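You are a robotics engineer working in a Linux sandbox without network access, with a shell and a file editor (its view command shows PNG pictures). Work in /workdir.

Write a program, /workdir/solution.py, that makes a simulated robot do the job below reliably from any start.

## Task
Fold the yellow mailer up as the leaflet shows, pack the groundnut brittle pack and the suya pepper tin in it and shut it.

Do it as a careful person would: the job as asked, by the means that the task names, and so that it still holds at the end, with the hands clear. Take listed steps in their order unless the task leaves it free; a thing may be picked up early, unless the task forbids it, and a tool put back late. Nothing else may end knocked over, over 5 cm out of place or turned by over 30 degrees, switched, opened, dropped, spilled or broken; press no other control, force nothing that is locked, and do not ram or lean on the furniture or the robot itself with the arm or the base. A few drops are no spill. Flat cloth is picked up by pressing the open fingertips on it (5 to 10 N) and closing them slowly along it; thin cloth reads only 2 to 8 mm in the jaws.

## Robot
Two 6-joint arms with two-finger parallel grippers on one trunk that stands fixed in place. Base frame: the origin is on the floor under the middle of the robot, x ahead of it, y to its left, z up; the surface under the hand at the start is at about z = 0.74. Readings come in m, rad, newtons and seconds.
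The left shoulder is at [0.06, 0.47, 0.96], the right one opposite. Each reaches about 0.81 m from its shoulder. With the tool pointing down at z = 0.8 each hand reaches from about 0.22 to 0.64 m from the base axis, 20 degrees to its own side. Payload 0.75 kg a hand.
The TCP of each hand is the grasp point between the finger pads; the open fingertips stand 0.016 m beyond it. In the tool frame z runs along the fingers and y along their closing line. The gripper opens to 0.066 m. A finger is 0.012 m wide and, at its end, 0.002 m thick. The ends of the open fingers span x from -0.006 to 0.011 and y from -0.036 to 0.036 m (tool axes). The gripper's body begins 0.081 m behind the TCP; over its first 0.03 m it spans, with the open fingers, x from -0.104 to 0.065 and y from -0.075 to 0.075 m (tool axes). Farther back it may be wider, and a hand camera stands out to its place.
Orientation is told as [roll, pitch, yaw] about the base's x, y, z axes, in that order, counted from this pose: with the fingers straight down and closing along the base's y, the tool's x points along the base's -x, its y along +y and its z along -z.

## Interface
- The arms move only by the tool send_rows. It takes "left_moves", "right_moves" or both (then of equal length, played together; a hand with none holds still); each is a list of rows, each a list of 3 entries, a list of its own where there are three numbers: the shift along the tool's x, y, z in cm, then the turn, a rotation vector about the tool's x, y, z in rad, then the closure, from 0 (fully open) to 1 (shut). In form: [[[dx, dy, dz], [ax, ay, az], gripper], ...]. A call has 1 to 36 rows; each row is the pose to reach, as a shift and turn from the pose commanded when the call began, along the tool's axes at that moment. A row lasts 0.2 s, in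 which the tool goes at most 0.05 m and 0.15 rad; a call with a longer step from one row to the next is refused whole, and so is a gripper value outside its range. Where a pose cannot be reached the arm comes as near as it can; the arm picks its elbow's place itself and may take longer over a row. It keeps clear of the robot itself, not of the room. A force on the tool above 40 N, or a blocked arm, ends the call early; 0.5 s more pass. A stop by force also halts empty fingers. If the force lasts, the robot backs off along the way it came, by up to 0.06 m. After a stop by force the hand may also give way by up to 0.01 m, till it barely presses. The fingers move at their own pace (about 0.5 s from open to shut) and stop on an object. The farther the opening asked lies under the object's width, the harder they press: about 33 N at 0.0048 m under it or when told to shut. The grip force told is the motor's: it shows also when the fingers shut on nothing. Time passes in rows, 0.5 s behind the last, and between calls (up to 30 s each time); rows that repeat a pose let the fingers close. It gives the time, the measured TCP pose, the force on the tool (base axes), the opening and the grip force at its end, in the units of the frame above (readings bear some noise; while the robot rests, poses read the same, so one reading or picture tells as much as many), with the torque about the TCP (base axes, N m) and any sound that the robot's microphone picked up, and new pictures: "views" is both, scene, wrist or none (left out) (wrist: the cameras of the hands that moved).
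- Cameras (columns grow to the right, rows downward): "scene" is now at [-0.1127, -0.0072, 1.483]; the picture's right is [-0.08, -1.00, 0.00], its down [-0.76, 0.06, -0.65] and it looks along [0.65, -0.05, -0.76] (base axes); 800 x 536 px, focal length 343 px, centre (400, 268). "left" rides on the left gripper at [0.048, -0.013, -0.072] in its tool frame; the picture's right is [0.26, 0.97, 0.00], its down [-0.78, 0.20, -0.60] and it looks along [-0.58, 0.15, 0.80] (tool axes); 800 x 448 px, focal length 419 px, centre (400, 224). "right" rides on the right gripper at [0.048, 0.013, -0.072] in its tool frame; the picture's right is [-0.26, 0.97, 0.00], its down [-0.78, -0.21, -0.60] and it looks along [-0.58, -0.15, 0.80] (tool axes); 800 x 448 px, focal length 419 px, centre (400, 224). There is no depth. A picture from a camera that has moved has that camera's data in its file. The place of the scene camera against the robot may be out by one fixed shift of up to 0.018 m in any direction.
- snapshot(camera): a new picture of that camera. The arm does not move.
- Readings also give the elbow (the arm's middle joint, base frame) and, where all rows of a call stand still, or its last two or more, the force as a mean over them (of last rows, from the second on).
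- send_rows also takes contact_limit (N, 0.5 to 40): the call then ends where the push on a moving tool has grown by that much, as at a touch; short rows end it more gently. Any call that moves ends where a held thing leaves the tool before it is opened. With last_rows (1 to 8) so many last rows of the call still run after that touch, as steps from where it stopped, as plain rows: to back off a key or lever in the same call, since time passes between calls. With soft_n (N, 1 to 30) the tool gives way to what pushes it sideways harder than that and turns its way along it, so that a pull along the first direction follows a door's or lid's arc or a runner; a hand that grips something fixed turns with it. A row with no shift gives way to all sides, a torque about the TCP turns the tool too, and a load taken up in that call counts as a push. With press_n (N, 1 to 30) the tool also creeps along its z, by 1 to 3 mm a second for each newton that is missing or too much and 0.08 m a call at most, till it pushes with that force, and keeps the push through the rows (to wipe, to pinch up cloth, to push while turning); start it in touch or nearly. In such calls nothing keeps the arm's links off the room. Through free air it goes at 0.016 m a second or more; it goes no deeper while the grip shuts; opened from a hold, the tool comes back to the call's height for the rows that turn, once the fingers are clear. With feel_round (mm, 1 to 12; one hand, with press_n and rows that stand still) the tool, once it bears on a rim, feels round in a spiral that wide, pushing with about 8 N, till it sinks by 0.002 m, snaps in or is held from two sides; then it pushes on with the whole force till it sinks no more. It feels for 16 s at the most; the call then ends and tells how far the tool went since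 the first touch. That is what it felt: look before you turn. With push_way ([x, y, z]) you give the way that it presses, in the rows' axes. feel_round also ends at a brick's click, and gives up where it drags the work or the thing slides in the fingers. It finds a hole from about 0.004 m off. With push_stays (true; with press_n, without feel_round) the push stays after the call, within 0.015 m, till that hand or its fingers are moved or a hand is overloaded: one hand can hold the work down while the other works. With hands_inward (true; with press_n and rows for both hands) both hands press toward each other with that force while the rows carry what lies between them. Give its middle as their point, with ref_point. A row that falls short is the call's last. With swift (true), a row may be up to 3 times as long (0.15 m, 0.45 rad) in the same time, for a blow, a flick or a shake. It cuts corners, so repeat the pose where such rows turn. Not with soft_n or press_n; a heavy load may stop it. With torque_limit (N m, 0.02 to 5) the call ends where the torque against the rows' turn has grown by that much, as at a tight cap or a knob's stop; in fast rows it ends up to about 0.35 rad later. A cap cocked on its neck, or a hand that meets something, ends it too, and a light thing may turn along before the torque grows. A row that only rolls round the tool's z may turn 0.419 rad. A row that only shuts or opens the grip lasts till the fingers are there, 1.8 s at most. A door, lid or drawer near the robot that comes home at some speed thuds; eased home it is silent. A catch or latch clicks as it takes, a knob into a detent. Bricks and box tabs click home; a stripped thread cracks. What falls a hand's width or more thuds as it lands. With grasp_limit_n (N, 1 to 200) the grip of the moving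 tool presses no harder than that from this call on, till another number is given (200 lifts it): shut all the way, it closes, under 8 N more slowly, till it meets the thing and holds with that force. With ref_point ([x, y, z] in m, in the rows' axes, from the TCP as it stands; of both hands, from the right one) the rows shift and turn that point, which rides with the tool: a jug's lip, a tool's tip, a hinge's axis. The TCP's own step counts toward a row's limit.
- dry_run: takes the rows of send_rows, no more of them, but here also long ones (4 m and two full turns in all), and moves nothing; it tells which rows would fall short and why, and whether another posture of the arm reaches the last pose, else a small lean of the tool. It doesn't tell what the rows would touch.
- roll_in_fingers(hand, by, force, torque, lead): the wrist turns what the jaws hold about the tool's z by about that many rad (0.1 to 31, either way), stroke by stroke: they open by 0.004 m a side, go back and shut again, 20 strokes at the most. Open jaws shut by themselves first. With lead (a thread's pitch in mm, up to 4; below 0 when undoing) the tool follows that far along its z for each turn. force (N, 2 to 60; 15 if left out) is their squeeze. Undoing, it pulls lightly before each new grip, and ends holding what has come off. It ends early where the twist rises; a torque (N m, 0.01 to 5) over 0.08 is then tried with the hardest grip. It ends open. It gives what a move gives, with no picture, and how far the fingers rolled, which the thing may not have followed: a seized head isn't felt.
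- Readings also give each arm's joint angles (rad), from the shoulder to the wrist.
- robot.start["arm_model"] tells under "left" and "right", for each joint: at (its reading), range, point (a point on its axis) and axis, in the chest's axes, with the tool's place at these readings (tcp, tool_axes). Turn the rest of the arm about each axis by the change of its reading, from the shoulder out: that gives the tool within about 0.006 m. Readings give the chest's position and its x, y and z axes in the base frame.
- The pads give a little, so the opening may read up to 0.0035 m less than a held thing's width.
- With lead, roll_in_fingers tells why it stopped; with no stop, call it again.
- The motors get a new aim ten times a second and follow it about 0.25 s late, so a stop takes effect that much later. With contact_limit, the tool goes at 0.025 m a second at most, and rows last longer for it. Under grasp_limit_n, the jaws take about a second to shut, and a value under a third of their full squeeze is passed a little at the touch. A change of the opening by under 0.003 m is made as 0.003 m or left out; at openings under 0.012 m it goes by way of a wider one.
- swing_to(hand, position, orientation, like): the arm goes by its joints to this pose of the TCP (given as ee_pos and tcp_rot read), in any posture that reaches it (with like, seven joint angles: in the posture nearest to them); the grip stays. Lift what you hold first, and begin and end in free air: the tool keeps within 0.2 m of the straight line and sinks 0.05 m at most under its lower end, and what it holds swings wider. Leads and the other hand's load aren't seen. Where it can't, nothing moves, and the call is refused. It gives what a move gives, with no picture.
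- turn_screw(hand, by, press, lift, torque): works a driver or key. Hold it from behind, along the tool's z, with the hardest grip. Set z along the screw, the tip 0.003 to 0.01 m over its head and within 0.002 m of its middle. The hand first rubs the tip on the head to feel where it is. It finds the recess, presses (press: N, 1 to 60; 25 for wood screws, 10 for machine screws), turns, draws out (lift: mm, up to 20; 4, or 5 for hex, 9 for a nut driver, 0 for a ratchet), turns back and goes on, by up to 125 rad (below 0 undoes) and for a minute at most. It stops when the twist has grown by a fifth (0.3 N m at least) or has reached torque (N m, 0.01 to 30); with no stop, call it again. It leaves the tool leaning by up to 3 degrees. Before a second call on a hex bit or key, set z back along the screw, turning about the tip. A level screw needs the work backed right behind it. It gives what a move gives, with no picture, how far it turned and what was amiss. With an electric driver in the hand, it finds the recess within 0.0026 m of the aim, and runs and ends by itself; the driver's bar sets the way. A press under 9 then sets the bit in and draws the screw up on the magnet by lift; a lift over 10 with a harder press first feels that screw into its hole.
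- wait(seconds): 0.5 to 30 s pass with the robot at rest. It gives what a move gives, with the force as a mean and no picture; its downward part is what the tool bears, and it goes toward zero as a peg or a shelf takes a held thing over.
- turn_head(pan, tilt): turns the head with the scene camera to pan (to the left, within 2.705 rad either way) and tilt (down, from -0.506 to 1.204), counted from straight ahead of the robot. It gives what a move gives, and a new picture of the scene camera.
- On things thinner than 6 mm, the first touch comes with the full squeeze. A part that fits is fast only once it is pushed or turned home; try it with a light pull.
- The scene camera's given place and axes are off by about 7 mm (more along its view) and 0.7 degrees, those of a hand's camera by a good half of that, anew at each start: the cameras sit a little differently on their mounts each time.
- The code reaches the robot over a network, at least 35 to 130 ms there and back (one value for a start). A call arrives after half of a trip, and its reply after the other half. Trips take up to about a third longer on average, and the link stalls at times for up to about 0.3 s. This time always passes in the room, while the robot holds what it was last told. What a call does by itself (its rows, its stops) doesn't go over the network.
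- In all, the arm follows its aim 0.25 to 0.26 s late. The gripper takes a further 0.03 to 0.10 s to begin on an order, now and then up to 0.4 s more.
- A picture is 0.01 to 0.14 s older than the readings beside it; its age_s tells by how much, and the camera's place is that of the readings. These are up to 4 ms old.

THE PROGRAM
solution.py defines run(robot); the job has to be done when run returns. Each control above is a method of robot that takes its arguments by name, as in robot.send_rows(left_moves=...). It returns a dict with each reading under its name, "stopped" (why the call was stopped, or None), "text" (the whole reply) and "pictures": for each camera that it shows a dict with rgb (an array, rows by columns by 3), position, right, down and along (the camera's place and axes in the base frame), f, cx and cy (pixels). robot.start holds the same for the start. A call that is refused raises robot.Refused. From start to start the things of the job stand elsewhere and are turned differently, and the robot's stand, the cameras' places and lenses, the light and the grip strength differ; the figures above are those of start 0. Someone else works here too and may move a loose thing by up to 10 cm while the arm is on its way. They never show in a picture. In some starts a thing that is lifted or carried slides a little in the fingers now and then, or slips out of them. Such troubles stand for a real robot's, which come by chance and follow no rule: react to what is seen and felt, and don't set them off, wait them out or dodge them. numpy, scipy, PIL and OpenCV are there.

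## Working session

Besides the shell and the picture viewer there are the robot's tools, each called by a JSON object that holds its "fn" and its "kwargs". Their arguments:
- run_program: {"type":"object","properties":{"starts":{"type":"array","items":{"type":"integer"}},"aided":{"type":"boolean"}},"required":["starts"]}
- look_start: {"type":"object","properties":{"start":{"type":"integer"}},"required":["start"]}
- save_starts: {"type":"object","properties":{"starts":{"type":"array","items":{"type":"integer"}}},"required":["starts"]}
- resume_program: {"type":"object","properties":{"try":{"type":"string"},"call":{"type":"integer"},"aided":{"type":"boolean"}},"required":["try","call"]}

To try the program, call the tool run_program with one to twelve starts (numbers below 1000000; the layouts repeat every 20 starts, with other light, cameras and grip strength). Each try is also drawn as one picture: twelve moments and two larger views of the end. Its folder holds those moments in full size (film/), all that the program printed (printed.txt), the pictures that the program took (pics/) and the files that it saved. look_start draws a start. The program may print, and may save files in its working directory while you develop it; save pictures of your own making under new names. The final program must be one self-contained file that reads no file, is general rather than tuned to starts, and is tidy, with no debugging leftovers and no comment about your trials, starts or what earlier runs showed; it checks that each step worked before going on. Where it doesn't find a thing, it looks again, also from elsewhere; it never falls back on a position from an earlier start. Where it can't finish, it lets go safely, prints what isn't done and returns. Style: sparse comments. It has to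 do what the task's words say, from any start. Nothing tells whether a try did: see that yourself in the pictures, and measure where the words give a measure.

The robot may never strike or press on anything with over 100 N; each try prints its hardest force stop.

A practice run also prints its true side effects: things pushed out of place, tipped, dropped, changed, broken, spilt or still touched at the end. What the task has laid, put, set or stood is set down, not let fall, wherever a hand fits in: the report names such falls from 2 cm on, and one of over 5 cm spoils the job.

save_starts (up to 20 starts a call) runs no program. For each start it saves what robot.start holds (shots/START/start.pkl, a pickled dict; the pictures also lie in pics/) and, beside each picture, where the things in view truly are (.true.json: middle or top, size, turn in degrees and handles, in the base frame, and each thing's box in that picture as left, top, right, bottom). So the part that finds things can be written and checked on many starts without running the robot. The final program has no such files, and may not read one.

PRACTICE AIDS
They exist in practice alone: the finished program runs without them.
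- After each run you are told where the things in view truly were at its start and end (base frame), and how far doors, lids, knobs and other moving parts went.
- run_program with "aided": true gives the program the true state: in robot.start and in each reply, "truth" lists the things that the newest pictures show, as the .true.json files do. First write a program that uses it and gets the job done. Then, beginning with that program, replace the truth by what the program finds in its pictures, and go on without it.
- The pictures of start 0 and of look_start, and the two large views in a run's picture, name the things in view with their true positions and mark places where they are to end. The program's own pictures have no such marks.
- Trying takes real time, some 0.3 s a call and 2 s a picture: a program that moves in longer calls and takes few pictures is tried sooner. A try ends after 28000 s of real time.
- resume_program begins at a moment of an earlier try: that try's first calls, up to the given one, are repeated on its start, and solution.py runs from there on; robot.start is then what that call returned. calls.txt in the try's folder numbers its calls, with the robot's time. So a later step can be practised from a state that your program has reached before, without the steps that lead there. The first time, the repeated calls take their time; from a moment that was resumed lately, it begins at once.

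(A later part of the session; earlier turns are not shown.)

```bash
cd /workdir && cat src/b3_goods.py src/c_task.py src/d_fold.py
```

```text
# ---------------------------------------------------------------- the goods and the leaflet

THICK = 19.0


class Good:
    """One of the two things to be packed. Its place's x runs along its length."""

    def __init__(self, name, outline, squeeze, bay):
        self.name, self.squeeze, self.bay = name, squeeze, bay
        self.round, self.width = len(outline) > 4, np.ptp(np.array(outline)[:, 1])
        self.corners = np.array([(x, y, z) for x, y in outline for z in (0, THICK)])
        self.place = None

    def colour(self, view):
        red, green, blue = view.soft.transpose(2, 0, 1)
        if self.round:
            return (red - green > 0.52 * red + 5) & (red - blue > 0.5 * red)
        return (green > 1.15 * red + 4) & (green > 1.1 * blue + 2)

    def find(self, view):
        """The rough place of the biggest patch of this thing's colour over the table, if there is one."""
        mask = cv2.morphologyEx(np.uint8(self.colour(view)), cv2.MORPH_CLOSE, np.ones((5, 5)))
        _, _, stats, middles = cv2.connectedComponentsWithStats(mask)
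        spots = view.on_plane(middles[1:], TABLE + THICK)
        areas = stats[1:, cv2.CC_STAT_AREA] * (view.depth(spots) / view.f) ** 2
        likely = (areas > 300) & (areas < 7000) & (np.abs(spots[:, 0] - 500) < 340) & (np.abs(spots[:, 1]) < 560)
        if likely.any():
            return Place(*spots[np.argmax(areas * likely), :2], 0)

    def fit(self, view, place, turned=90):
        """Moves the outline onto the thing in the picture. Gives its place and how much of it shows the thing's colour."""
        own = self.colour(view)
        evidence = np.where(own, 1, np.where(view.grey, 0.3 * (1 - view.arms), np.where(view.card > 0, -0.3 * self.round, -1)))

        def inside(x, image):
            hull = cv2.convexHull(np.float32(view.project(Place(*x).points(self.corners))))[:, 0]
            low = np.clip(hull.min(0).astype(int) - 2, 0, None)
            part = image[low[1]:max(0, int(hull[:, 1].max()) + 3), low[0]:max(0, int(hull[:, 0].max()) + 3)]
            if not part.size:
                return 0.0, 1.0
            mask = cv2.fillConvexPoly(np.zeros(part.shape, np.uint8), np.int32((hull - low) * 16), 255, cv2.LINE_AA, 4) / 255
            return (mask * part).sum(), cv2.contourArea(hull)

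        x = place.values
        turns = [0] if self.round else np.arange(-turned, turned + 1, 15)
        x = max((x + [0, 0, a] for a in turns), key=lambda v: inside(v, evidence)[0])
        for step in (8, 8, 4, 4, 2, 2, 1, 1, 0.5):
            for way in np.eye(3)[:3 - self.round]:
                x = max((x + k * step * way for k in (0, -1, 1)), key=lambda v: inside(v, evidence)[0])
        return Place(*x), np.divide(*inside(x, own))


def leaflet_distances(view):
    """A function that tells how far points on the table are from the white of the leaflet."""
    cell, low = 4.0, vec(100, -700)
    xs, ys = np.arange(200) * cell + low[0], np.arange(350) * cell + low[1]
    pixels = view.project(np.stack([*np.meshgrid(xs, ys), np.full((len(ys), len(xs)), TABLE)], -1)).astype(np.float32)
    soft = cv2.remap(view.soft, pixels[..., 0], pixels[..., 1], cv2.INTER_LINEAR)
    white = (soft[..., 2] > 0.62 * soft[..., 0]) & (soft[..., 1] > 0.9 * view.level) & (xs > 300) & (np.abs(ys[:, None]) < 520)
    count, labels, stats, _ = cv2.connectedComponentsWithStats(cv2.morphologyEx(np.uint8(white), cv2.MORPH_CLOSE, np.ones((3, 3))))
    free = np.ones(white.shape, np.uint8)
    for k in range(1, count):
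        if stats[k, cv2.CC_STAT_AREA] * cell ** 2 > 6000:
            cv2.fillConvexPoly(free, cv2.convexHull(np.int32(np.argwhere(labels == k)[:, ::-1])), 0)
    distances = cell * (cv2.distanceTransform(free, cv2.DIST_L2, 5) - cv2.distanceTransform(1 - free, cv2.DIST_L2, 5))
    return lambda points: map_coordinates(distances, ((points[:, :2] - low) / cell).T[::-1], order=1, mode="nearest")
# ---------------------------------------------------------------- the job

class Job(Rig):

    def rest_pose(self, arm):
        return vec(330, 330 * arm.side, 930), turn(Z, -45 * arm.side) @ DOWN

    def scene(self):
        reply = self.robot.snapshot(camera="scene")
        LOG(self.robot.n, "snap", LOG.truth(reply))  #DBG
        return View(reply["pictures"]["scene"], self.head)

    def survey(self):
        """Finds the blank, and by it how the arms and the cameras truly stand."""
        for arm in self.arms:
            self.swing(arm, *self.rest_pose(arm))
        overview = View(self.take(self.robot.turn_head(pan=0.0, tilt=0.95))["pictures"]["scene"])
        score, place = search_blank(overview)
        LOG("blank", score, place.values)  #DBG
        taken = {arm: [] for arm in self.arms}
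        middle = place.at(0, 40, 0)
        for x, y, z, yaw, inward, forward in ((-20, 200, 860, -60, 0, 0), (60, 170, 840, -110, 20, 10), (-30, 150, 830, -20, 20, -10),
                                              (110, 150, 850, -150, 15, 15), (0, 130, 820, -80, 40, 0), (-50, 140, 850, 15, 5, 0),
                                              (20, 120, 810, -125, 30, -10)):
            paths = {}
            for arm in self.arms:
                s = arm.side
                p = vec(0.5 * (middle[0] + 350) + x, 0.5 * middle[1] + s * y, z)
                paths[arm] = [To(p, turn(X, -s * inward) @ turn(Y, -forward) @ turn(Z, s * yaw) @ DOWN)]
            self.move(paths, rest=1, views="wrist")
            for arm in self.arms:
                taken[arm].append((arm.joints, self.reply["pictures"][arm.name]))
        mounts = {}
        for arm in self.arms:
            arm.mount, quality = find_mount([picture for _, picture in taken[arm]], arm.mount, arm.width)
            mounts[arm] = arm.mount
            LOG("mount", quality, arm.mount[1])  #DBG
        guess = place
        for reaches in ((60, 45, 35, 25, 18, 12, 8, 5, 4, 3), (18, 12, 8, 5, 4, 3)):
            shots = []
            for arm in self.arms:
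                for joints, picture in taken[arm]:
                    view = View(picture, arm.camera(joints))
                    info, count = fit_blank(view, place, reaches)
                    LOG(arm.name, count)  #DBG
                    if count > 60:
                        shots.append((arm, joints, view, place, info))
            place, sizes = calibrate(shots, mounts, guess)
            LOG("cal", place.values, sizes, [np.degrees(a.offset) for a in self.arms])  #DBG
        for arm in self.arms:
            arm.q = arm.q + arm.offset
        fit_blank(overview, place, (16, 12, 8, 5, 3, 2))
        self.head = overview.R, overview.t
        self.box = place


    # ------------------------------------------------------------ helpers in the mailer's frame

    def tool(self, back, closing):
        """Orientation with the hand standing toward `back` from its fingertips, both given in the mailer's axes."""
        return self.box.R @ axes(-vec(*back), vec(*closing))

    def way(self, *v):
        return self.box.R @ vec(*v)

    def hold_base(self, arm, x, y, force=6.0, lean=(25, 0)):
        """Pins the base to the table with the shut fingertips."""
        arm.finger = 0
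        R = self.tool((-arm.side * sin(lean[0]), sin(lean[1]), cos(lean[0])), (0, -arm.side, 0))
        LOG.tag = "over"  #DBG
        self.go(arm, To(self.box.at(x - arm.side * 30, y, 130), R, 1.0), To(self.box.at(x, y, 12)), step=35)
        LOG.tag = "hold"  #DBG
        self.go(arm, To(self.box.at(x, y, 4.5)), To(load=-force * Z), step=5)

    def lift_off(self, arm, height=130):
        LOG.tag = "off"  #DBG
        p, R = arm.aim
        self.go(arm, To(load=0 * Z), To(p + 15 * Z), To(p - R[:, 2] * (height - (p[2] - TABLE)) / -R[2, 2]), step=30)

    def drag(self, goal):
        """One stroke: both hands press on the flat blank and slide it toward the goal."""
        start = self.box
        change = goal.values - start.values
        change /= max(1, abs(change[2]) / 35, np.linalg.norm(change[:2]) / 170)
        places = [Place(*(start.values + f * change)) for f in np.linspace(0, 1, 7)]
        spots = {}
        for arm in self.arms:
            def cost(spot):
                track = np.array([place.at(*spot) for place in places])
                reach = np.linalg.norm((track - arm.points[0])[:, :2], axis=1).max()
                return max(reach, 480) + 4 * max(0, 275 - track[:, 0].min())
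            spots[arm] = min((vec(-arm.side * x, y, 4.5) for x, y in ((131, 0), (122, 90), (122, -90), (112, 185))), key=cost)
            arm.finger = 0
        over = lambda arm, place: (place.at(*spots[arm]), self.slanted(arm, place.at(*spots[arm])))
        first = {arm: over(arm, start) for arm in self.arms}
        self.move({arm: [To(p + 80 * Z, R, 1.0), To(p + 8 * Z)] for arm, (p, R) in first.items()}, step=35)
        self.move({arm: [To(p), To(load=-5 * Z)] for arm, (p, R) in first.items()}, step=5)
        paths = {}
        for arm in self.arms:
            pull = 2.5 * unit(places[-1].at(*spots[arm]) - first[arm][0] + 1e-3) + self.way(-arm.side, 0, 0)
            paths[arm] = [To(load=pull - 5 * Z)] + [To(*over(arm, place)) for place in places[1:]]
        self.move(paths, step=8, rest=2)
        self.move({arm: [To(load=0 * Z), To(arm.aim[0] + 25 * Z), To(*self.rest_pose(arm), 0.0)] for arm in self.arms}, step=30)

    def slanted(self, arm, p):
        """Fingers down, leaning toward the arm's own side as far as the reach asks for."""
        out = (p - arm.points[0]) * [1, 1, 0]
        lean = np.clip((np.linalg.norm(out) - 490) / 4, 20, 42)
        back = unit(unit(-out) + Y * arm.side)
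        return axes(-back * sin(lean) - Z * cos(lean), Y)

    def pry(self, arm, hinge, out, length, closing, top=48, lean=10):
        """Presses one open finger against a flat panel's edge and takes it up by friction."""
        hinge, out = vec(*hinge, 1.5), vec(*out, 0)
        R = self.tool(out * sin(lean) + Z * cos(lean), (*closing, 0))
        arm.finger = np.sign(self.box.R @ out @ R[:, 1])
        radial = lambda angle: out * cos(angle) + Z * sin(angle)
        edge = lambda angle: self.box.at(*(hinge + length * radial(angle) + 1.5 * radial(angle - 90)))
        clear = self.way(*out) * 7
        LOG.tag = "pre"  #DBG
        self.go(arm, To(edge(0) + clear + 100 * Z, R, 0.0, 0 * Z), To(edge(0) + clear + 8 * Z), step=35)
        LOG.tag = "in"  #DBG
        self.go(arm, To(edge(0) + clear), To(load=-3 * Z), To(edge(0)), To(load=-8 * self.way(*out) - 2.5 * Z), step=4, rest=1)
        LOG.tag = "lift"  #DBG
        self.go(arm, *[To(edge(a), load=-8 * self.way(*radial(a))) for a in np.arange(8, top + 1, 8)], step=12, views="wrist")
        LOG.tag = "ease"  #DBG
        self.go(arm, To(load=0 * Z), To(edge(top) + 10 * self.way(*radial(top))), To(edge(0) + clear + 35 * Z),
                To(edge(0) + clear + 4 * Z), step=15, views="wrist")

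    def fold_flat(self, arm, hinge, out, length, radius, force, end_tool):
        """Goes under a panel that stands a little open, folds it right over and presses the crease."""
        hinge, out = vec(*hinge, 1.5), vec(*out, 0)
        radial = lambda angle: out * cos(angle) + Z * sin(angle)
        at = lambda angle, r, off=1.5: self.box.at(*(hinge + r * radial(angle) + off * radial(angle - 90)))
        start_tool = arm.aim[1]
        blend = lambda f: rotm(rotv(end_tool @ start_tool.T) * f) @ start_tool
        LOG.tag = "over"  #DBG
        self.go(arm, To(at(0, length - 10, -2)), To(at(25, radius)), *[To(at(a, radius)) for a in (45, 65, 85)],
                *[To(at(a, radius, 2), blend(min(1, (a - 85) / 60)), min(1, (a - 85) / 60)) for a in (105, 125, 145, 160, 172)],
                To(load=-force * Z), step=12, rest=2, views="wrist")
        LOG.tag = "release"  #DBG
        self.go(arm, To(load=0 * Z), *[To(at(a, radius, 2)) for a in (160, 140, 120, 100, 80)], To(at(75, length + 40)), step=15)

    def crease_back_ear(self, arm):
        s = -arm.side
        self.pry(arm, (95 * s, 86), (s, 0), 53.8, (-1, 0))
        self.fold_flat(arm, (95 * s, 86), (s, 0), 53.8, 36, 6, self.tool((s * sin(22), 0, cos(22)), (-1, 0, 0)))

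    def crease_front_wall(self, arm):
        s = -arm.side
        self.pry(arm, (40 * s, -59), (0, -1), 64.5, (0, s), lean=6)
        self.fold_flat(arm, (40 * s, -59), (0, -1), 64.5, 48, 12, self.tool((s * sin(15), -sin(10), 1), (0, s, 0)))

    def crease_front_ear(self, arm):
        s = -arm.side
        R = self.tool((s * sin(10), 0, cos(10)), (0, s, 0))
        arm.finger = s
        at = lambda x, y, z=42: self.box.at(s * x, y, z)
        LOG.tag = "pre"  #DBG
        self.go(arm, To(at(128, -85, 120), R, 0.0), To(at(128, -82)), step=30)
        LOG.tag = "round"  #DBG
        self.go(arm, *[To(at(*p)) for p in ((128, -58), (122, -40), (105, -28), (85, -27), (68, -33), (62, -42, 38))], step=10, views="wrist")
        arm.finger = 0
        LOG.tag = "pinch"  #DBG
        self.go(arm, To(at(62, -58, 35), grip=1.0), step=10, rest=4, views="wrist")
        LOG.tag = "open"  #DBG
        self.go(arm, To(grip=0.6), To(at(62, -58, 90)), step=10, views="wrist")

    def raise_side(self, arm):
        s = -arm.side
        self.pry(arm, (167 * s, -5), (s, 0), 65.5, (-1, 0))
        at = lambda x, z: self.box.at(s * x, -5, z)
        R = self.tool((s * sin(35), 0, cos(35)), (-1, 0, 0))
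        LOG.tag = "sweep"  #DBG
        self.go(arm, To(at(222, 6)), To(at(205, 25), R), To(at(180, 42)), To(at(150, 48)), To(at(120, 50)), To(at(102, 52)), step=12, views="wrist")
        LOG.tag = "top"  #DBG
        self.go(arm, To(at(100, 75)), To(at(90, 92)), To(at(70, 92)), To(at(55, 78)), step=12, views="wrist")
        LOG.tag = "back"  #DBG
        self.go(arm, To(at(75, 100)), To(at(120, 105)), To(at(180, 95)), To(at(230, 90)), step=15, views="wrist")
```

```bash
cd /workdir && cat p1.py
```

```text
class Hinge:
    def __init__(s,box,at,out): s.box,s.p,s.out=box,vec(*at,1.5),vec(*out,0)
    def radial(s,a): return s.out*cos(a)+Z*sin(a)
    def at(s,a,r,off=1.5,along=0*Z): return s.box.at(*(s.p+r*s.radial(a)+off*s.radial(a-90)+along))
def G(j,tag,arm,*w,**k):
    T(tag)
    if not j.go(arm,*w,**k): j.scene(); raise Failed(tag)
def pry(j,arm,at,out,length,closing,top=40,lean=10,force=6,n=2):
    h=Hinge(j.box,at,out); o=j.way(*h.out)
    R=j.tool(h.out*sin(lean)+Z*cos(lean),(*closing,0)); arm.finger=np.sign(o@R[:,1])
    e=lambda a:h.at(a,length)
    G(j,'pre',arm,To(e(0)+7*o+100*Z,R,0.,0*Z),To(e(0)+7*o+8*Z),step=35)
    G(j,'in',arm,To(e(0)+7*o),To(load=-3*Z),To(e(0)),To(load=-force*o-3*Z),step=4,rest=1)
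    G(j,'lift',arm,*[To(e(a),load=-force*j.way(*h.radial(a))) for a in np.linspace(0,top,n+1)[1:]],step=48)
    G(j,'ease',arm,To(load=0*Z),To(h.at(top,length+10)),To(e(0)+10*o+35*Z),step=15,views='wrist')

def hand(j,arm,out,aft,psi):
    t=lambda a:np.tan(np.radians(a)); s=-arm.side; z=-vec(s*t(out),t(aft),1)
    return j.box.R@axes(z,np.cross(z,vec(s*cos(psi),sin(psi),0)))
def pin(j,arm,x,y,force,R,via=None):
    arm.finger=0; p=j.box.at(x,y,12)
    G(j,'over',arm,To(p+(125*Z+j.way(-arm.side*30,0,0) if via is None else j.way(*via)),R,1.),To(p),step=35)
    G(j,'pin',arm,To(j.box.at(x,y,4.5)),To(load=-force*Z),step=5)
def name(s,w): return ('right' if s>0 else 'left')+(' back' if w>0 else ' front')+' ear'
def spatula(j,arm,other,w,top,hold=0):
    s=-arm.side
    for i in range(3):
        pry(j,arm,(95*s,86*w),(s,0),53.8,(-1,0))
        if now(name(s,w))>8: break
    h=Hinge(j.box,(0,59*w),(0,w)); az=16*(w<0); back=vec(s*sin(58)*cos(az),sin(58)*sin(az),cos(58))
    B=lambda a:back if w<0 else turn(X,0.6*a+12)@back
    Q=lambda a:j.tool(B(a),s*h.radial(a+90))
    P=lambda x,y,z:j.box.at(x*s,y*w,z)
    at=lambda a,x,r=48.5-1.5*w:h.at(a,r,1.5,x*s*X)
    n=lambda a:j.way(*h.radial(a+90)); inw=j.way(-s,0,0)
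    G(j,'tilt',arm,To(P(162,90,35),Q(0)),To(P(160,90,6)),step=25)
    G(j,'under',arm,To(P(140,97,5)),To(P(104,106.5-1.5*w,5)),step=10,views='both')
    G(j,'wedge',arm,To(P(96,107.5-1.5*w,4.5),load=4*Z+5*inw),To(P(88,107.5-1.5*w,7),load=7*Z+8*inw),To(at(15,84),Q(15),load=7*n(15)+4*inw),step=5,rest=1,views='both')
    aa=np.linspace(15,top,5)[1:]; pl=other.load.copy()
    T('up')
    if not j.move({arm:[To(at(a,82),Q(a),load=4*n(a)+2*inw) for a in aa],other:[To(load=pl+j.way(0,3*w*sin(a),0)) for a in aa]},step=8,rest=1+hold,views='both'): raise Failed('up')
    e=0.5*top-16
    T('out'); j.move({arm:[To(at(top-20,82),Q(top-20),load=0*Z),To(at(e+5,86),Q(e+12)),To(at(e,100)+j.way(*B(e+12))*30),To(at(e,175)+10*Z),To(at(e,175)+60*Z)],other:[To(load=pl)]},step=15,views='both')

def ear(j,arm,w,top=135):
    s=-arm.side; a=now('back wall' if w>0 else 'front wall'); h=Hinge(j.box,(0,59*w),(0,w)); arm.finger=0
    at=lambda f,rho=40,d=6,r=22:h.at(a,r,d*cos(f)-rho*sin(f),s*X*(95+rho*cos(f)+d*sin(f)))
    R0,Rm,R1=[hand(j,arm,*e) for e in (EB if w>0 else EF)]
    bl=lambda f:blend(R0,Rm,f/80) if f<=80 else blend(Rm,R1,(f-80)/50)
    key=('r' if s>0 else 'l')+('b' if w>0 else 'f')+'e'
    G(j,'e0',arm,To(at(0,42,22,28)-R0[:,2]*70+20*Z,R0,1.),step=35)
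    G(j,'e1',arm,To(at(0,42,22,28)),step=25)
    for ff in ((30,60),(90,110,top)):
        assume(**{key:ff[-1]})
        G(j,'e%d'%ff[-1],arm,*[To(at(f),bl(f),load=1.5*unit(at(f+1)-at(f))) for f in ff],step=15,rest=1,views='scene')
    G(j,'eb',arm,*[To(at(f),bl(f),load=0*Z) for f in (120,90,60)],To(at(45,55)-R0[:,2]*30),To(at(45,55)-R0[:,2]*80+20*Z),step=20,views='scene')
EB=((48,-2,-70),(50,-15,-30),(52,-29,-30)); EF=((10,-6,90),(20,2,75),(30,10,60))
def blend(A,B,f): return rotm(rotv(B@A.T)*np.clip(f,0,1))@A
def fork_pin(j,arm,x,force=14,lean=20):
    arm.finger=0; R=hand(j,arm,lean,-2,180); a=now('front wall'); top=j.box.at(x,-59-45*cos(a),45); up=-R[:,2]
    G(j,'over',arm,To(top+up*70+20*Z,R,0.45),To(top+up*15),step=35)
    G(j,'fork',arm,To(j.box.at(x,-60,25)+j.way(*(j.box.R.T@up*[1,0,0]))*20),To(j.box.at(x,-59.5,10),grip=0.86),step=12,rest=2)
    G(j,'pin',arm,To(j.box.at(x,-59.5,4.5)),To(load=-force*Z),To(grip=1.),step=5,rest=2)
def unfork(j,arm):
    p,R=arm.aim
    G(j,'unfork',arm,To(grip=0.6),step=8,rest=2); G(j,'off',arm,To(load=0*Z),To(p+6*Z),To(p-R[:,2]*130),step=20)
def lever(j,arm,other,top=146,hold=20):
    s=-arm.side; h=Hinge(j.box,(0,59),(0,1)); a0=now('back wall'); arm.finger=0
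    Q=hand(j,arm,62,-8,0)
    at=lambda a,x=66,off=10:h.at(a,200,off,x*s*X)
    G(j,'pre',arm,To(at(a0,150,30)+40*Z,Q,1.),To(at(a0,120,30)),To(at(a0,66,30)),step=30)
    assume(B=135)
    G(j,'lever',arm,*[To(at(a)) for a in (a0+10,60,75,90,105,120,130,138,top)],step=20,rest=1,views='scene')
    j.take(j.robot.wait(seconds=hold)); j.scene(); assume(B=78)
    G(j,'back',arm,*[To(at(a)) for a in (130,110,90,70,58)],To(at(58,170)),step=25,views='scene')
def side(s): return 'right' if s>0 else 'left'
def edge_z(s):
    R,t=fold(LOG.angles())[side(s)+' inner wall']; return (R@vec(232*s,0,0)+t)[2]
def raise_flap(j,arm,y=0):
    s=-arm.side; k=side(s)[0]; P=lambda x,z:j.box.at(x*s,y,z); H=lambda o,a=0:hand(j,arm,o,a,-90); F=lambda x,z:j.way(x*s,0,z)
    R=H(10); arm.finger=np.sign(F(1,0)@R[:,1])
    for i in range(3):
        G(j,'pre',arm,To(P(240,130),R,0.,0*Z),To(P(240,8)),step=35)
        G(j,'in',arm,To(P(239.5,0)),To(load=F(0,-3)),To(P(232.5,0)),To(load=F(-6,-3)),step=4,rest=1)
        G(j,'curl',arm,To(P(230.7,23),load=F(-6,-1)),To(P(225,46),load=F(-5.6,-2)),To(P(203,56),H(17),load=F(-4,-1)),To(P(180,72),H(28),load=F(-2,0)),step=48,swivel=8.5,views='both')
        if MOCK or now(side(s)+' outer wall')>10: break
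    assume(**{k+'o':88})
    G(j,'s1',arm,To(P(148,100),H(45)),To(P(108,112)),To(P(85,113),load=F(-3,0)),step=15,rest=1,views='scene')
    assume(**{k+'o':45})
    G(j,'s2',arm,To(P(108,112),load=0*Z),To(P(148,100)),To(P(185,85)),To(P(250,80)),step=25,views='scene')
def front_ear(j,arm):
    s=-arm.side; k=side(s)[0]+'fe'; R=hand(j,arm,20,0,180); P=lambda x,y,z=25:j.box.at(x*s,y,z); arm.finger=np.sign(j.way(0,1,0)@R[:,1])
    G(j,'f0',arm,To(P(160,-88,110),R,0.21,0*Z),To(P(132,-88)),step=30)
    assume(**{k:90})
    G(j,'f1',arm,To(P(130,-62)),To(P(120,-35)),To(P(98,-18),load=j.way(-s,0,0)),step=12,rest=1,views='both')
    assume(**{k:150})
    G(j,'f2',arm,To(P(72,-24)),To(P(62,-36),load=j.way(0,-1.5,0)),step=12,rest=1,views='both')
    G(j,'f3',arm,To(P(62,-53),grip=0.85,load=0*Z),step=12,rest=4,views='both')
    assume(**{k:90})
    G(j,'f4',arm,To(P(62,-36),grip=0.21),To(P(75,-22)),To(P(100,-18)),To(P(118,-22)),To(P(150,-22,110)),step=15,views='both')
def back_ear(j,arm,top=168):
    s=-arm.side; k=side(s)[0]+'be'; h=Hinge(j.box,(95*s,86),(s,0)); o=j.way(s,0,0); H=lambda o:hand(j,arm,o,0,-90); R=H(10); arm.finger=np.sign(o@R[:,1])
    e=lambda a:h.at(a,53.8); n=lambda a:j.way(*h.radial(a+90))
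    for i in range(3):
        G(j,'pre',arm,To(e(0)+7*o+120*Z,R,0.,0*Z),To(e(0)+7*o+8*Z),step=35)
        G(j,'in',arm,To(e(0)+7*o),To(load=-3*Z),To(e(0)),To(load=-6*o-3*Z),step=4,rest=1)
        G(j,'lift',arm,*[To(e(a),load=-6*j.way(*h.radial(a))) for a in (20,40)],To(h.at(58,45),H(16),load=-3*o),To(h.at(80,39),H(22),load=1.5*n(80)),step=48,swivel=8.5,views='both')
        if MOCK or now(name(s,1))>20: break
    assume(**{k:top})
    G(j,'over',arm,*[To(h.at(a,36),load=2*n(a)) for a in (105,130,150,top)],step=12,rest=3,views='both')
    assume(**{k:90})
    G(j,'back',arm,*[To(h.at(a,37),load=0*Z) for a in (150,125,100,75)],To(h.at(72,40)+100*Z+20*o),step=15,views='both')
def nod(j,arm,deg,load):
    p,R=arm.aim; c=j.box.at(0,59,1.5); Q=turn(j.way(1,0,0),deg)
    G(j,'nod',arm,To(c+Q@(p-c),Q@R,load=-load*Z),step=10,rest=1,views='scene')
def roll(j,arm,y=-5,other=None):
    s=-arm.side; k=side(s)[0]; P=lambda x,z:j.box.at(x*s,y,z); H=lambda o,a=0:hand(j,arm,o,a,-90); F=lambda x,z:j.way(x*s,0,z)
    arm.finger=-np.sign(F(1,0)@arm.aim[1][:,1])
    G(j,'r0',arm,To(P(250,110),H(45),0.09),To(P(228,70)),step=25)
    assume(**{k+'o':92})
    G(j,'r1',arm,To(P(178,60)),To(P(150,72)),To(P(125,82)),To(P(100,85),load=F(-3,0)),step=15,rest=1,views='scene')
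    assume(**{k+'t':22,k+'i':18})
    G(j,'r2',arm,To(P(88,85),load=F(-7,-2)),To(P(82,80),load=F(-7,-6)),step=10,rest=1,views='scene')
    assume(**{k+'t':90,k+'i':10})
    G(j,'r3',arm,To(P(83,72),load=F(-3,-14)),step=8)
    if other: nod(j,other,-4.5,5)
    G(j,'r3',arm,To(P(82,61),load=F(0,-15)),step=8,rest=2,views='scene')
    j.take(j.robot.wait(seconds=20)); j.scene()
    assume(**{k+'t':90,k+'i':20})
    G(j,'r4',arm,To(P(72,57),H(30,-15),load=F(-3,-8)),To(P(60,49),H(12,-26),load=F(-1,-5)),step=10,rest=1,views='scene')
    assume(**{k+'t':90,k+'i':60})
    G(j,'r5',arm,To(P(59,36),H(3,-28),0.2,F(0,-2)),To(P(66,24),H(0,-28),0.4,F(0,-1)),step=10,rest=1,views='scene')
    assume(**{k+'t':88,k+'i':84})
    G(j,'r7',arm,To(P(76,12),grip=0.55,load=0*Z),step=10,rest=2,views='both')
    arm.finger=0
def click(j,arm):
    s=-arm.side; P=lambda z:j.box.at(93*s,-5,z)
    G(j,'shut',arm,To(P(12),grip=1.),step=30,rest=5,views='both')
def unroll(j,arm):
    s=-arm.side
    G(j,'open',arm,To(grip=0.4,load=0*Z),step=12,rest=2,views='both',grasp_limit_n=200)
    G(j,'up',arm,To(j.box.at(90*s,-30,100)),step=25,views='both')
def hold_ear(j,arm,press=18,r=33,rho=36):
    s=-arm.side; h=Hinge(j.box,(95*s,59),(0,1)); arm.finger=0; a0=0 if MOCK else now('back wall')
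    at=lambda a:h.at(a,r,-rho); tang=lambda a:unit(at(a+1)-at(a))
    for i in range(5):
        f0=14; a1=a0+f0+42; last=a0>=33
        if last: a1=94; f0=min(a1-a0-33,18)
        H=lambda a:hand(j,arm,0,f0-(a-a0),90)
        assume(B=a0)
        G(j,'h0',arm,To(at(a0)+60*Z,H(a0),0.6,0*Z),To(at(a0)),step=25,swivel=8)
        G(j,'h1',arm,To(grip=1.),rest=3,views='both')
        a1=min(a1,94); aa=np.linspace(a0,a1,5)[1:]
        for a in aa if MOCK else ():
            assume(B=a); G(j,'h2',arm,To(at(a),H(a)))
        G(j,'h2',arm,*[To(at(a),H(a),load=3*tang(a)-3*Z) for a in aa if not MOCK or a==a1],step=8,swivel=4,rest=1,views='both')
        if last: break
        a2=0.53*a1-8; assume(B=a2)
        G(j,'h3',arm,*[To(at(a),H(a),load=0*Z) for a in np.linspace(a1,a2+3,3)[1:]],step=12)
        G(j,'h4',arm,To(grip=0.6),rest=2,views='both')
        G(j,'h5',arm,To(at(a2)+60*Z),step=25)
        a0=a2 if MOCK else now('back wall')
    G(j,'h6',arm,To(load=-press*Z),step=8,rest=1,views='both')
def unpin(j,arm):
    p,R=arm.aim; G(j,'unpin',arm,To(load=0*Z),To(p+15*Z),To(p-R[:,2]*130),step=30)
def lid_back(j,arm,top=32,r=158):
    s=-arm.side; arm.finger=0; R=hand(j,arm,15,-42,90)
    at=lambda f,off=1.5:j.box.at(30*s,57+r*sin(f)-off*cos(f),66+r*cos(f)+off*sin(f))
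    G(j,'b0',arm,To(at(0,40)+j.way(60*s,0,0),R,1.,0*Z),To(at(0,25)),step=30)
    G(j,'b1',arm,*[To(at(f),load=2.5*unit(at(f+1)-at(f))) for f in np.linspace(0,top,4)],step=12,rest=2,views='scene')
    G(j,'b2',arm,To(at(10),load=0*Z),To(at(0,35)),To(at(0,40)+j.way(120*s,0,0)),step=25,views='scene')
def ridge(j,arm,force=22):
    s=-arm.side; arm.finger=0; R=hand(j,arm,6,-15,-10); P=lambda z:j.box.at(92*s,-3,z)
    G(j,'p0',arm,To(P(115),R,0.7,0*Z),To(P(76)),step=25)
    G(j,'p1',arm,To(P(69)),To(P(67),load=-force*Z),step=6,rest=2,views='both'); LOG([ (k,v) for k,v in j.reply.items() if 'sound' in k or 'hear' in k])
    G(j,'p2',arm,To(P(70),load=0*Z),To(P(125)),step=25,views='scene')
def let_go(j,arm):
    G(j,'g0',arm,To(load=0*Z),To(grip=0.6),step=12,rest=2); p,R=arm.aim
    G(j,'g1',arm,To(p-R[:,2]*110),step=25)
def G2(j,tag,paths,**k):
    T(tag)
    if not j.move(paths,**k): j.scene(); raise Failed(tag)
LH=vec(0,60,66.4)
def lid_axes(l): return vec(0,-sin(l),cos(l)),vec(0,-cos(l),-sin(l))
def wings(j,rho=34,r=76,lean=12,end=56):
    l0=now('lid')
    def at(arm,f,l,up=0,grip=None,press=0):
        s=-arm.side; u,n=lid_axes(l); w=s*X*cos(f)+n*sin(f); back=u*cos(lean)+w*sin(lean)
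        return To(j.box.at(*(LH+86.9*s*X+rho*w+r*u+up*back)),j.box.R@axes(-back,np.cross(-back,w)),grip,-press*j.way(*u))
    both=lambda *rows:{a:[at(a,*r) for r in rows] for a in j.arms}
    for a in j.arms: a.finger=0
    G2(j,'w0',both((0,l0,60,0.45)),step=30)
    G2(j,'w1',both((0,l0,0)),step=15,views='both')
    G2(j,'w2',both((0,l0,0,1.)),rest=3)
    for f,l in ((30,l0+4),(62,l0+8),(92,0)):
        assume(lw=f,rw=f,lid=l); G2(j,'w3',both((f-15,l,0,1.,2),(f,l,0,1.,2)),step=10,swivel=5,rest=1,views='scene')
    for f,l in ((92,20),(92,40),(91,end)):
        assume(lw=f,rw=f,lid=l); G2(j,'w4',both((f,l-10,0,1.,4),(f,l,0,1.,4)),step=10,swivel=4,rest=1,views='scene')
    G2(j,'w5',both((90,end,0,1.,0),(88,end,0,0.75,0)),step=10,rest=2,views='scene')
    G2(j,'w6',{a:[To(a.aim[0]-a.aim[1][:,2]*38),To(a.aim[0]-a.aim[1][:,2]*45+j.way(-a.side*30,0,50))] for a in j.arms},step=20,views='scene')

def pack_in(j,arm,nm,x,width,limit):
    t=LOG.T[nm]; p=vec(*t['centre'])*1000; p[2]=TABLE; arm.finger=0
    R1=hand(j,arm,0,-12,90); d=0
    if 'pack' in nm: d=(t['yaw']-(j.box.values[2]+90)+90)%180-90
    R0=turn(Z,d)@R1; z=6
    G(j,'k0',arm,To(p+110*Z,R0,0.,0*Z),To(p+40*Z),step=35,views='wrist')
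    G(j,'k1',arm,To(p+z*Z),step=12,rest=1)
    G(j,'k2',arm,To(grip=1.),step=50,rest=6,grasp_limit_n=limit,views='wrist')
    G(j,'k3',arm,To(p+30*Z),To(p+110*Z),To(j.box.at(x-arm.side*110,-12,115),R1),To(j.box.at(x,-17,110)),step=25,views='both')
    G(j,'k4',arm,To(j.box.at(x,4,z+3+8)),step=15)
    G(j,'k5',arm,To(j.box.at(x,4,z+3)),To(load=-2*Z),step=4,rest=1,views='wrist')
    G(j,'k6',arm,To(grip=max(0,1-(width+9)/66),load=0*Z),step=12,rest=4)
    G(j,'k7',arm,To(j.box.at(x,-18,115)),step=25,views='both',grasp_limit_n=200)
    rest(j,arm)
def tuck_at(l,t,r,off=0.):
    u,n=lid_axes(l); u2,n2=lid_axes(l+t); return LH+114.5*u+r*u2-off*n2
def tuck_fold(j,top=96,r=38,x=66,psi=1):
    l=now('lid')
    def at(arm,t,away=0,grip=None):
        s=-arm.side; u,n=lid_axes(l+t); z=-s*X
        return To(j.box.at(*(tuck_at(l,t,r)+s*(x+away)*X)),j.box.R@axes(z,np.cross(z,psi*u)),grip,0*Z)
    both=lambda *rows:{a:[at(a,*r) for r in rows] for a in j.arms}
    for a in j.arms: a.finger=0
    G2(j,'t0',both((0,70,0.5)),step=30)
    G2(j,'t1',both((0,0)),step=15,views='both')
    G2(j,'t2',both((0,0,1.)),rest=3)
    for t in (35,70,top):
        assume(tuck=t); G2(j,'t3',both((t-15,),(t,)),step=10,swivel=5,rest=1,views='scene')
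    assume(tuck=45)
    G2(j,'t4',both((70,),(45,)),step=10,swivel=6,rest=1,views='scene')
    G2(j,'t5',both((45,0,0.6),(45,80)),step=15,views='scene')

def shut(j,x=-32,k=2.3):
    L,R=j.arms; L.finger=0; l0,t0=(25,45) if MOCK else (now('lid'),now('tuck flap'))
    S=hand(j,L,52,35,-70); P=lambda y,z=52:j.box.at(x,y,z)
    R.finger=-np.sign(j.way(0,1,0)@hand(j,R,22,0,0)[:,1])
    def die(l,t,r,gap,push=True):
        p=tuck_at(l,t,r,1.5); n=lid_axes(l)[1]
        a=min(np.arange(-32,14.),key=lambda a:abs((LH-p-66*vec(0,cos(a),-sin(a)))@n-1.5-gap))
        f=push*k*max(0,t-t0+3)/r*lid_axes(l+t)[1]
        if push: f=f-1.*Z
        return To(j.box.at(*(p+x*X)),hand(j,R,22,a,0),0.,j.way(*f)),To(load=j.way(0,-0.5*max(0,f[1]),0))
    d,_=die(l0,t0,44,20,False); p,Q=d.values[:2]
    G2(j,'d0',{R:[To(p+35*Z,Q,0.,0*Z),To(p+10*Z)],L:[To(P(85)-S[:,2]*70,S,1.,0*Z),To(P(80))]},step=30)
    G(j,'d1',L,To(P(66)),step=8,rest=1,views='scene')
    for l,t,r,gap in ((40,t0+2,44,12),(54,t0+8,44,8),(56,75,44,5),(56,95,42,2),(56,110,38,0)):
        assume(lid=l,tuck=t); a,b=die(l,t,r,gap); LOG('want',l,t); G2(j,'d2',{R:[a],L:[b]},step=10,swivel=5,rest=1,views='scene')
    checkpoint(j,'bent')
    shut2(j,x)
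def shut2(j,x=-32):
    L,R=j.arms; S=hand(j,L,52,35,-70); P=lambda y,z=52:j.box.at(x,y,z)
    p,Q=R.aim; c=j.box.at(*LH)
    for d in (7,14):
        W=turn(j.way(1,0,0),d); assume(lid=54+d,tuck=112)
        G2(j,'d3',{R:[To(c+W@(p-c),W@Q,load=j.way(0,0,-7))],L:[To(load=0*Z)]},step=8,rest=1,views='scene')
    R.finger=-R.finger
    top=lambda l,r:j.box.at(*(LH+r*lid_axes(l)[0]-1.5*lid_axes(l)[1]+x*X))
    G(j,'d4',L,To(P(80)),To(P(85)-S[:,2]*70),step=20)
    for l,r,a in ((74,62,-5),(82,80,3),(91,100,8)):
        assume(lid=l,tuck=180-l); G(j,'d5',R,To(top(l,r),hand(j,R,22,a,0),load=-6*Z+j.way(0,-1.5,0)),step=8,rest=1,views='scene')
    G(j,'d6',R,To(load=-12*Z),step=8,rest=2,views='scene'); LOG(j.reply.get('heard'))
    j.take(j.robot.wait(seconds=25)); j.scene()
    G(j,'d7',R,To(load=0*Z),To(top(90,100)+60*Z),step=8,rest=1,views='scene')
```

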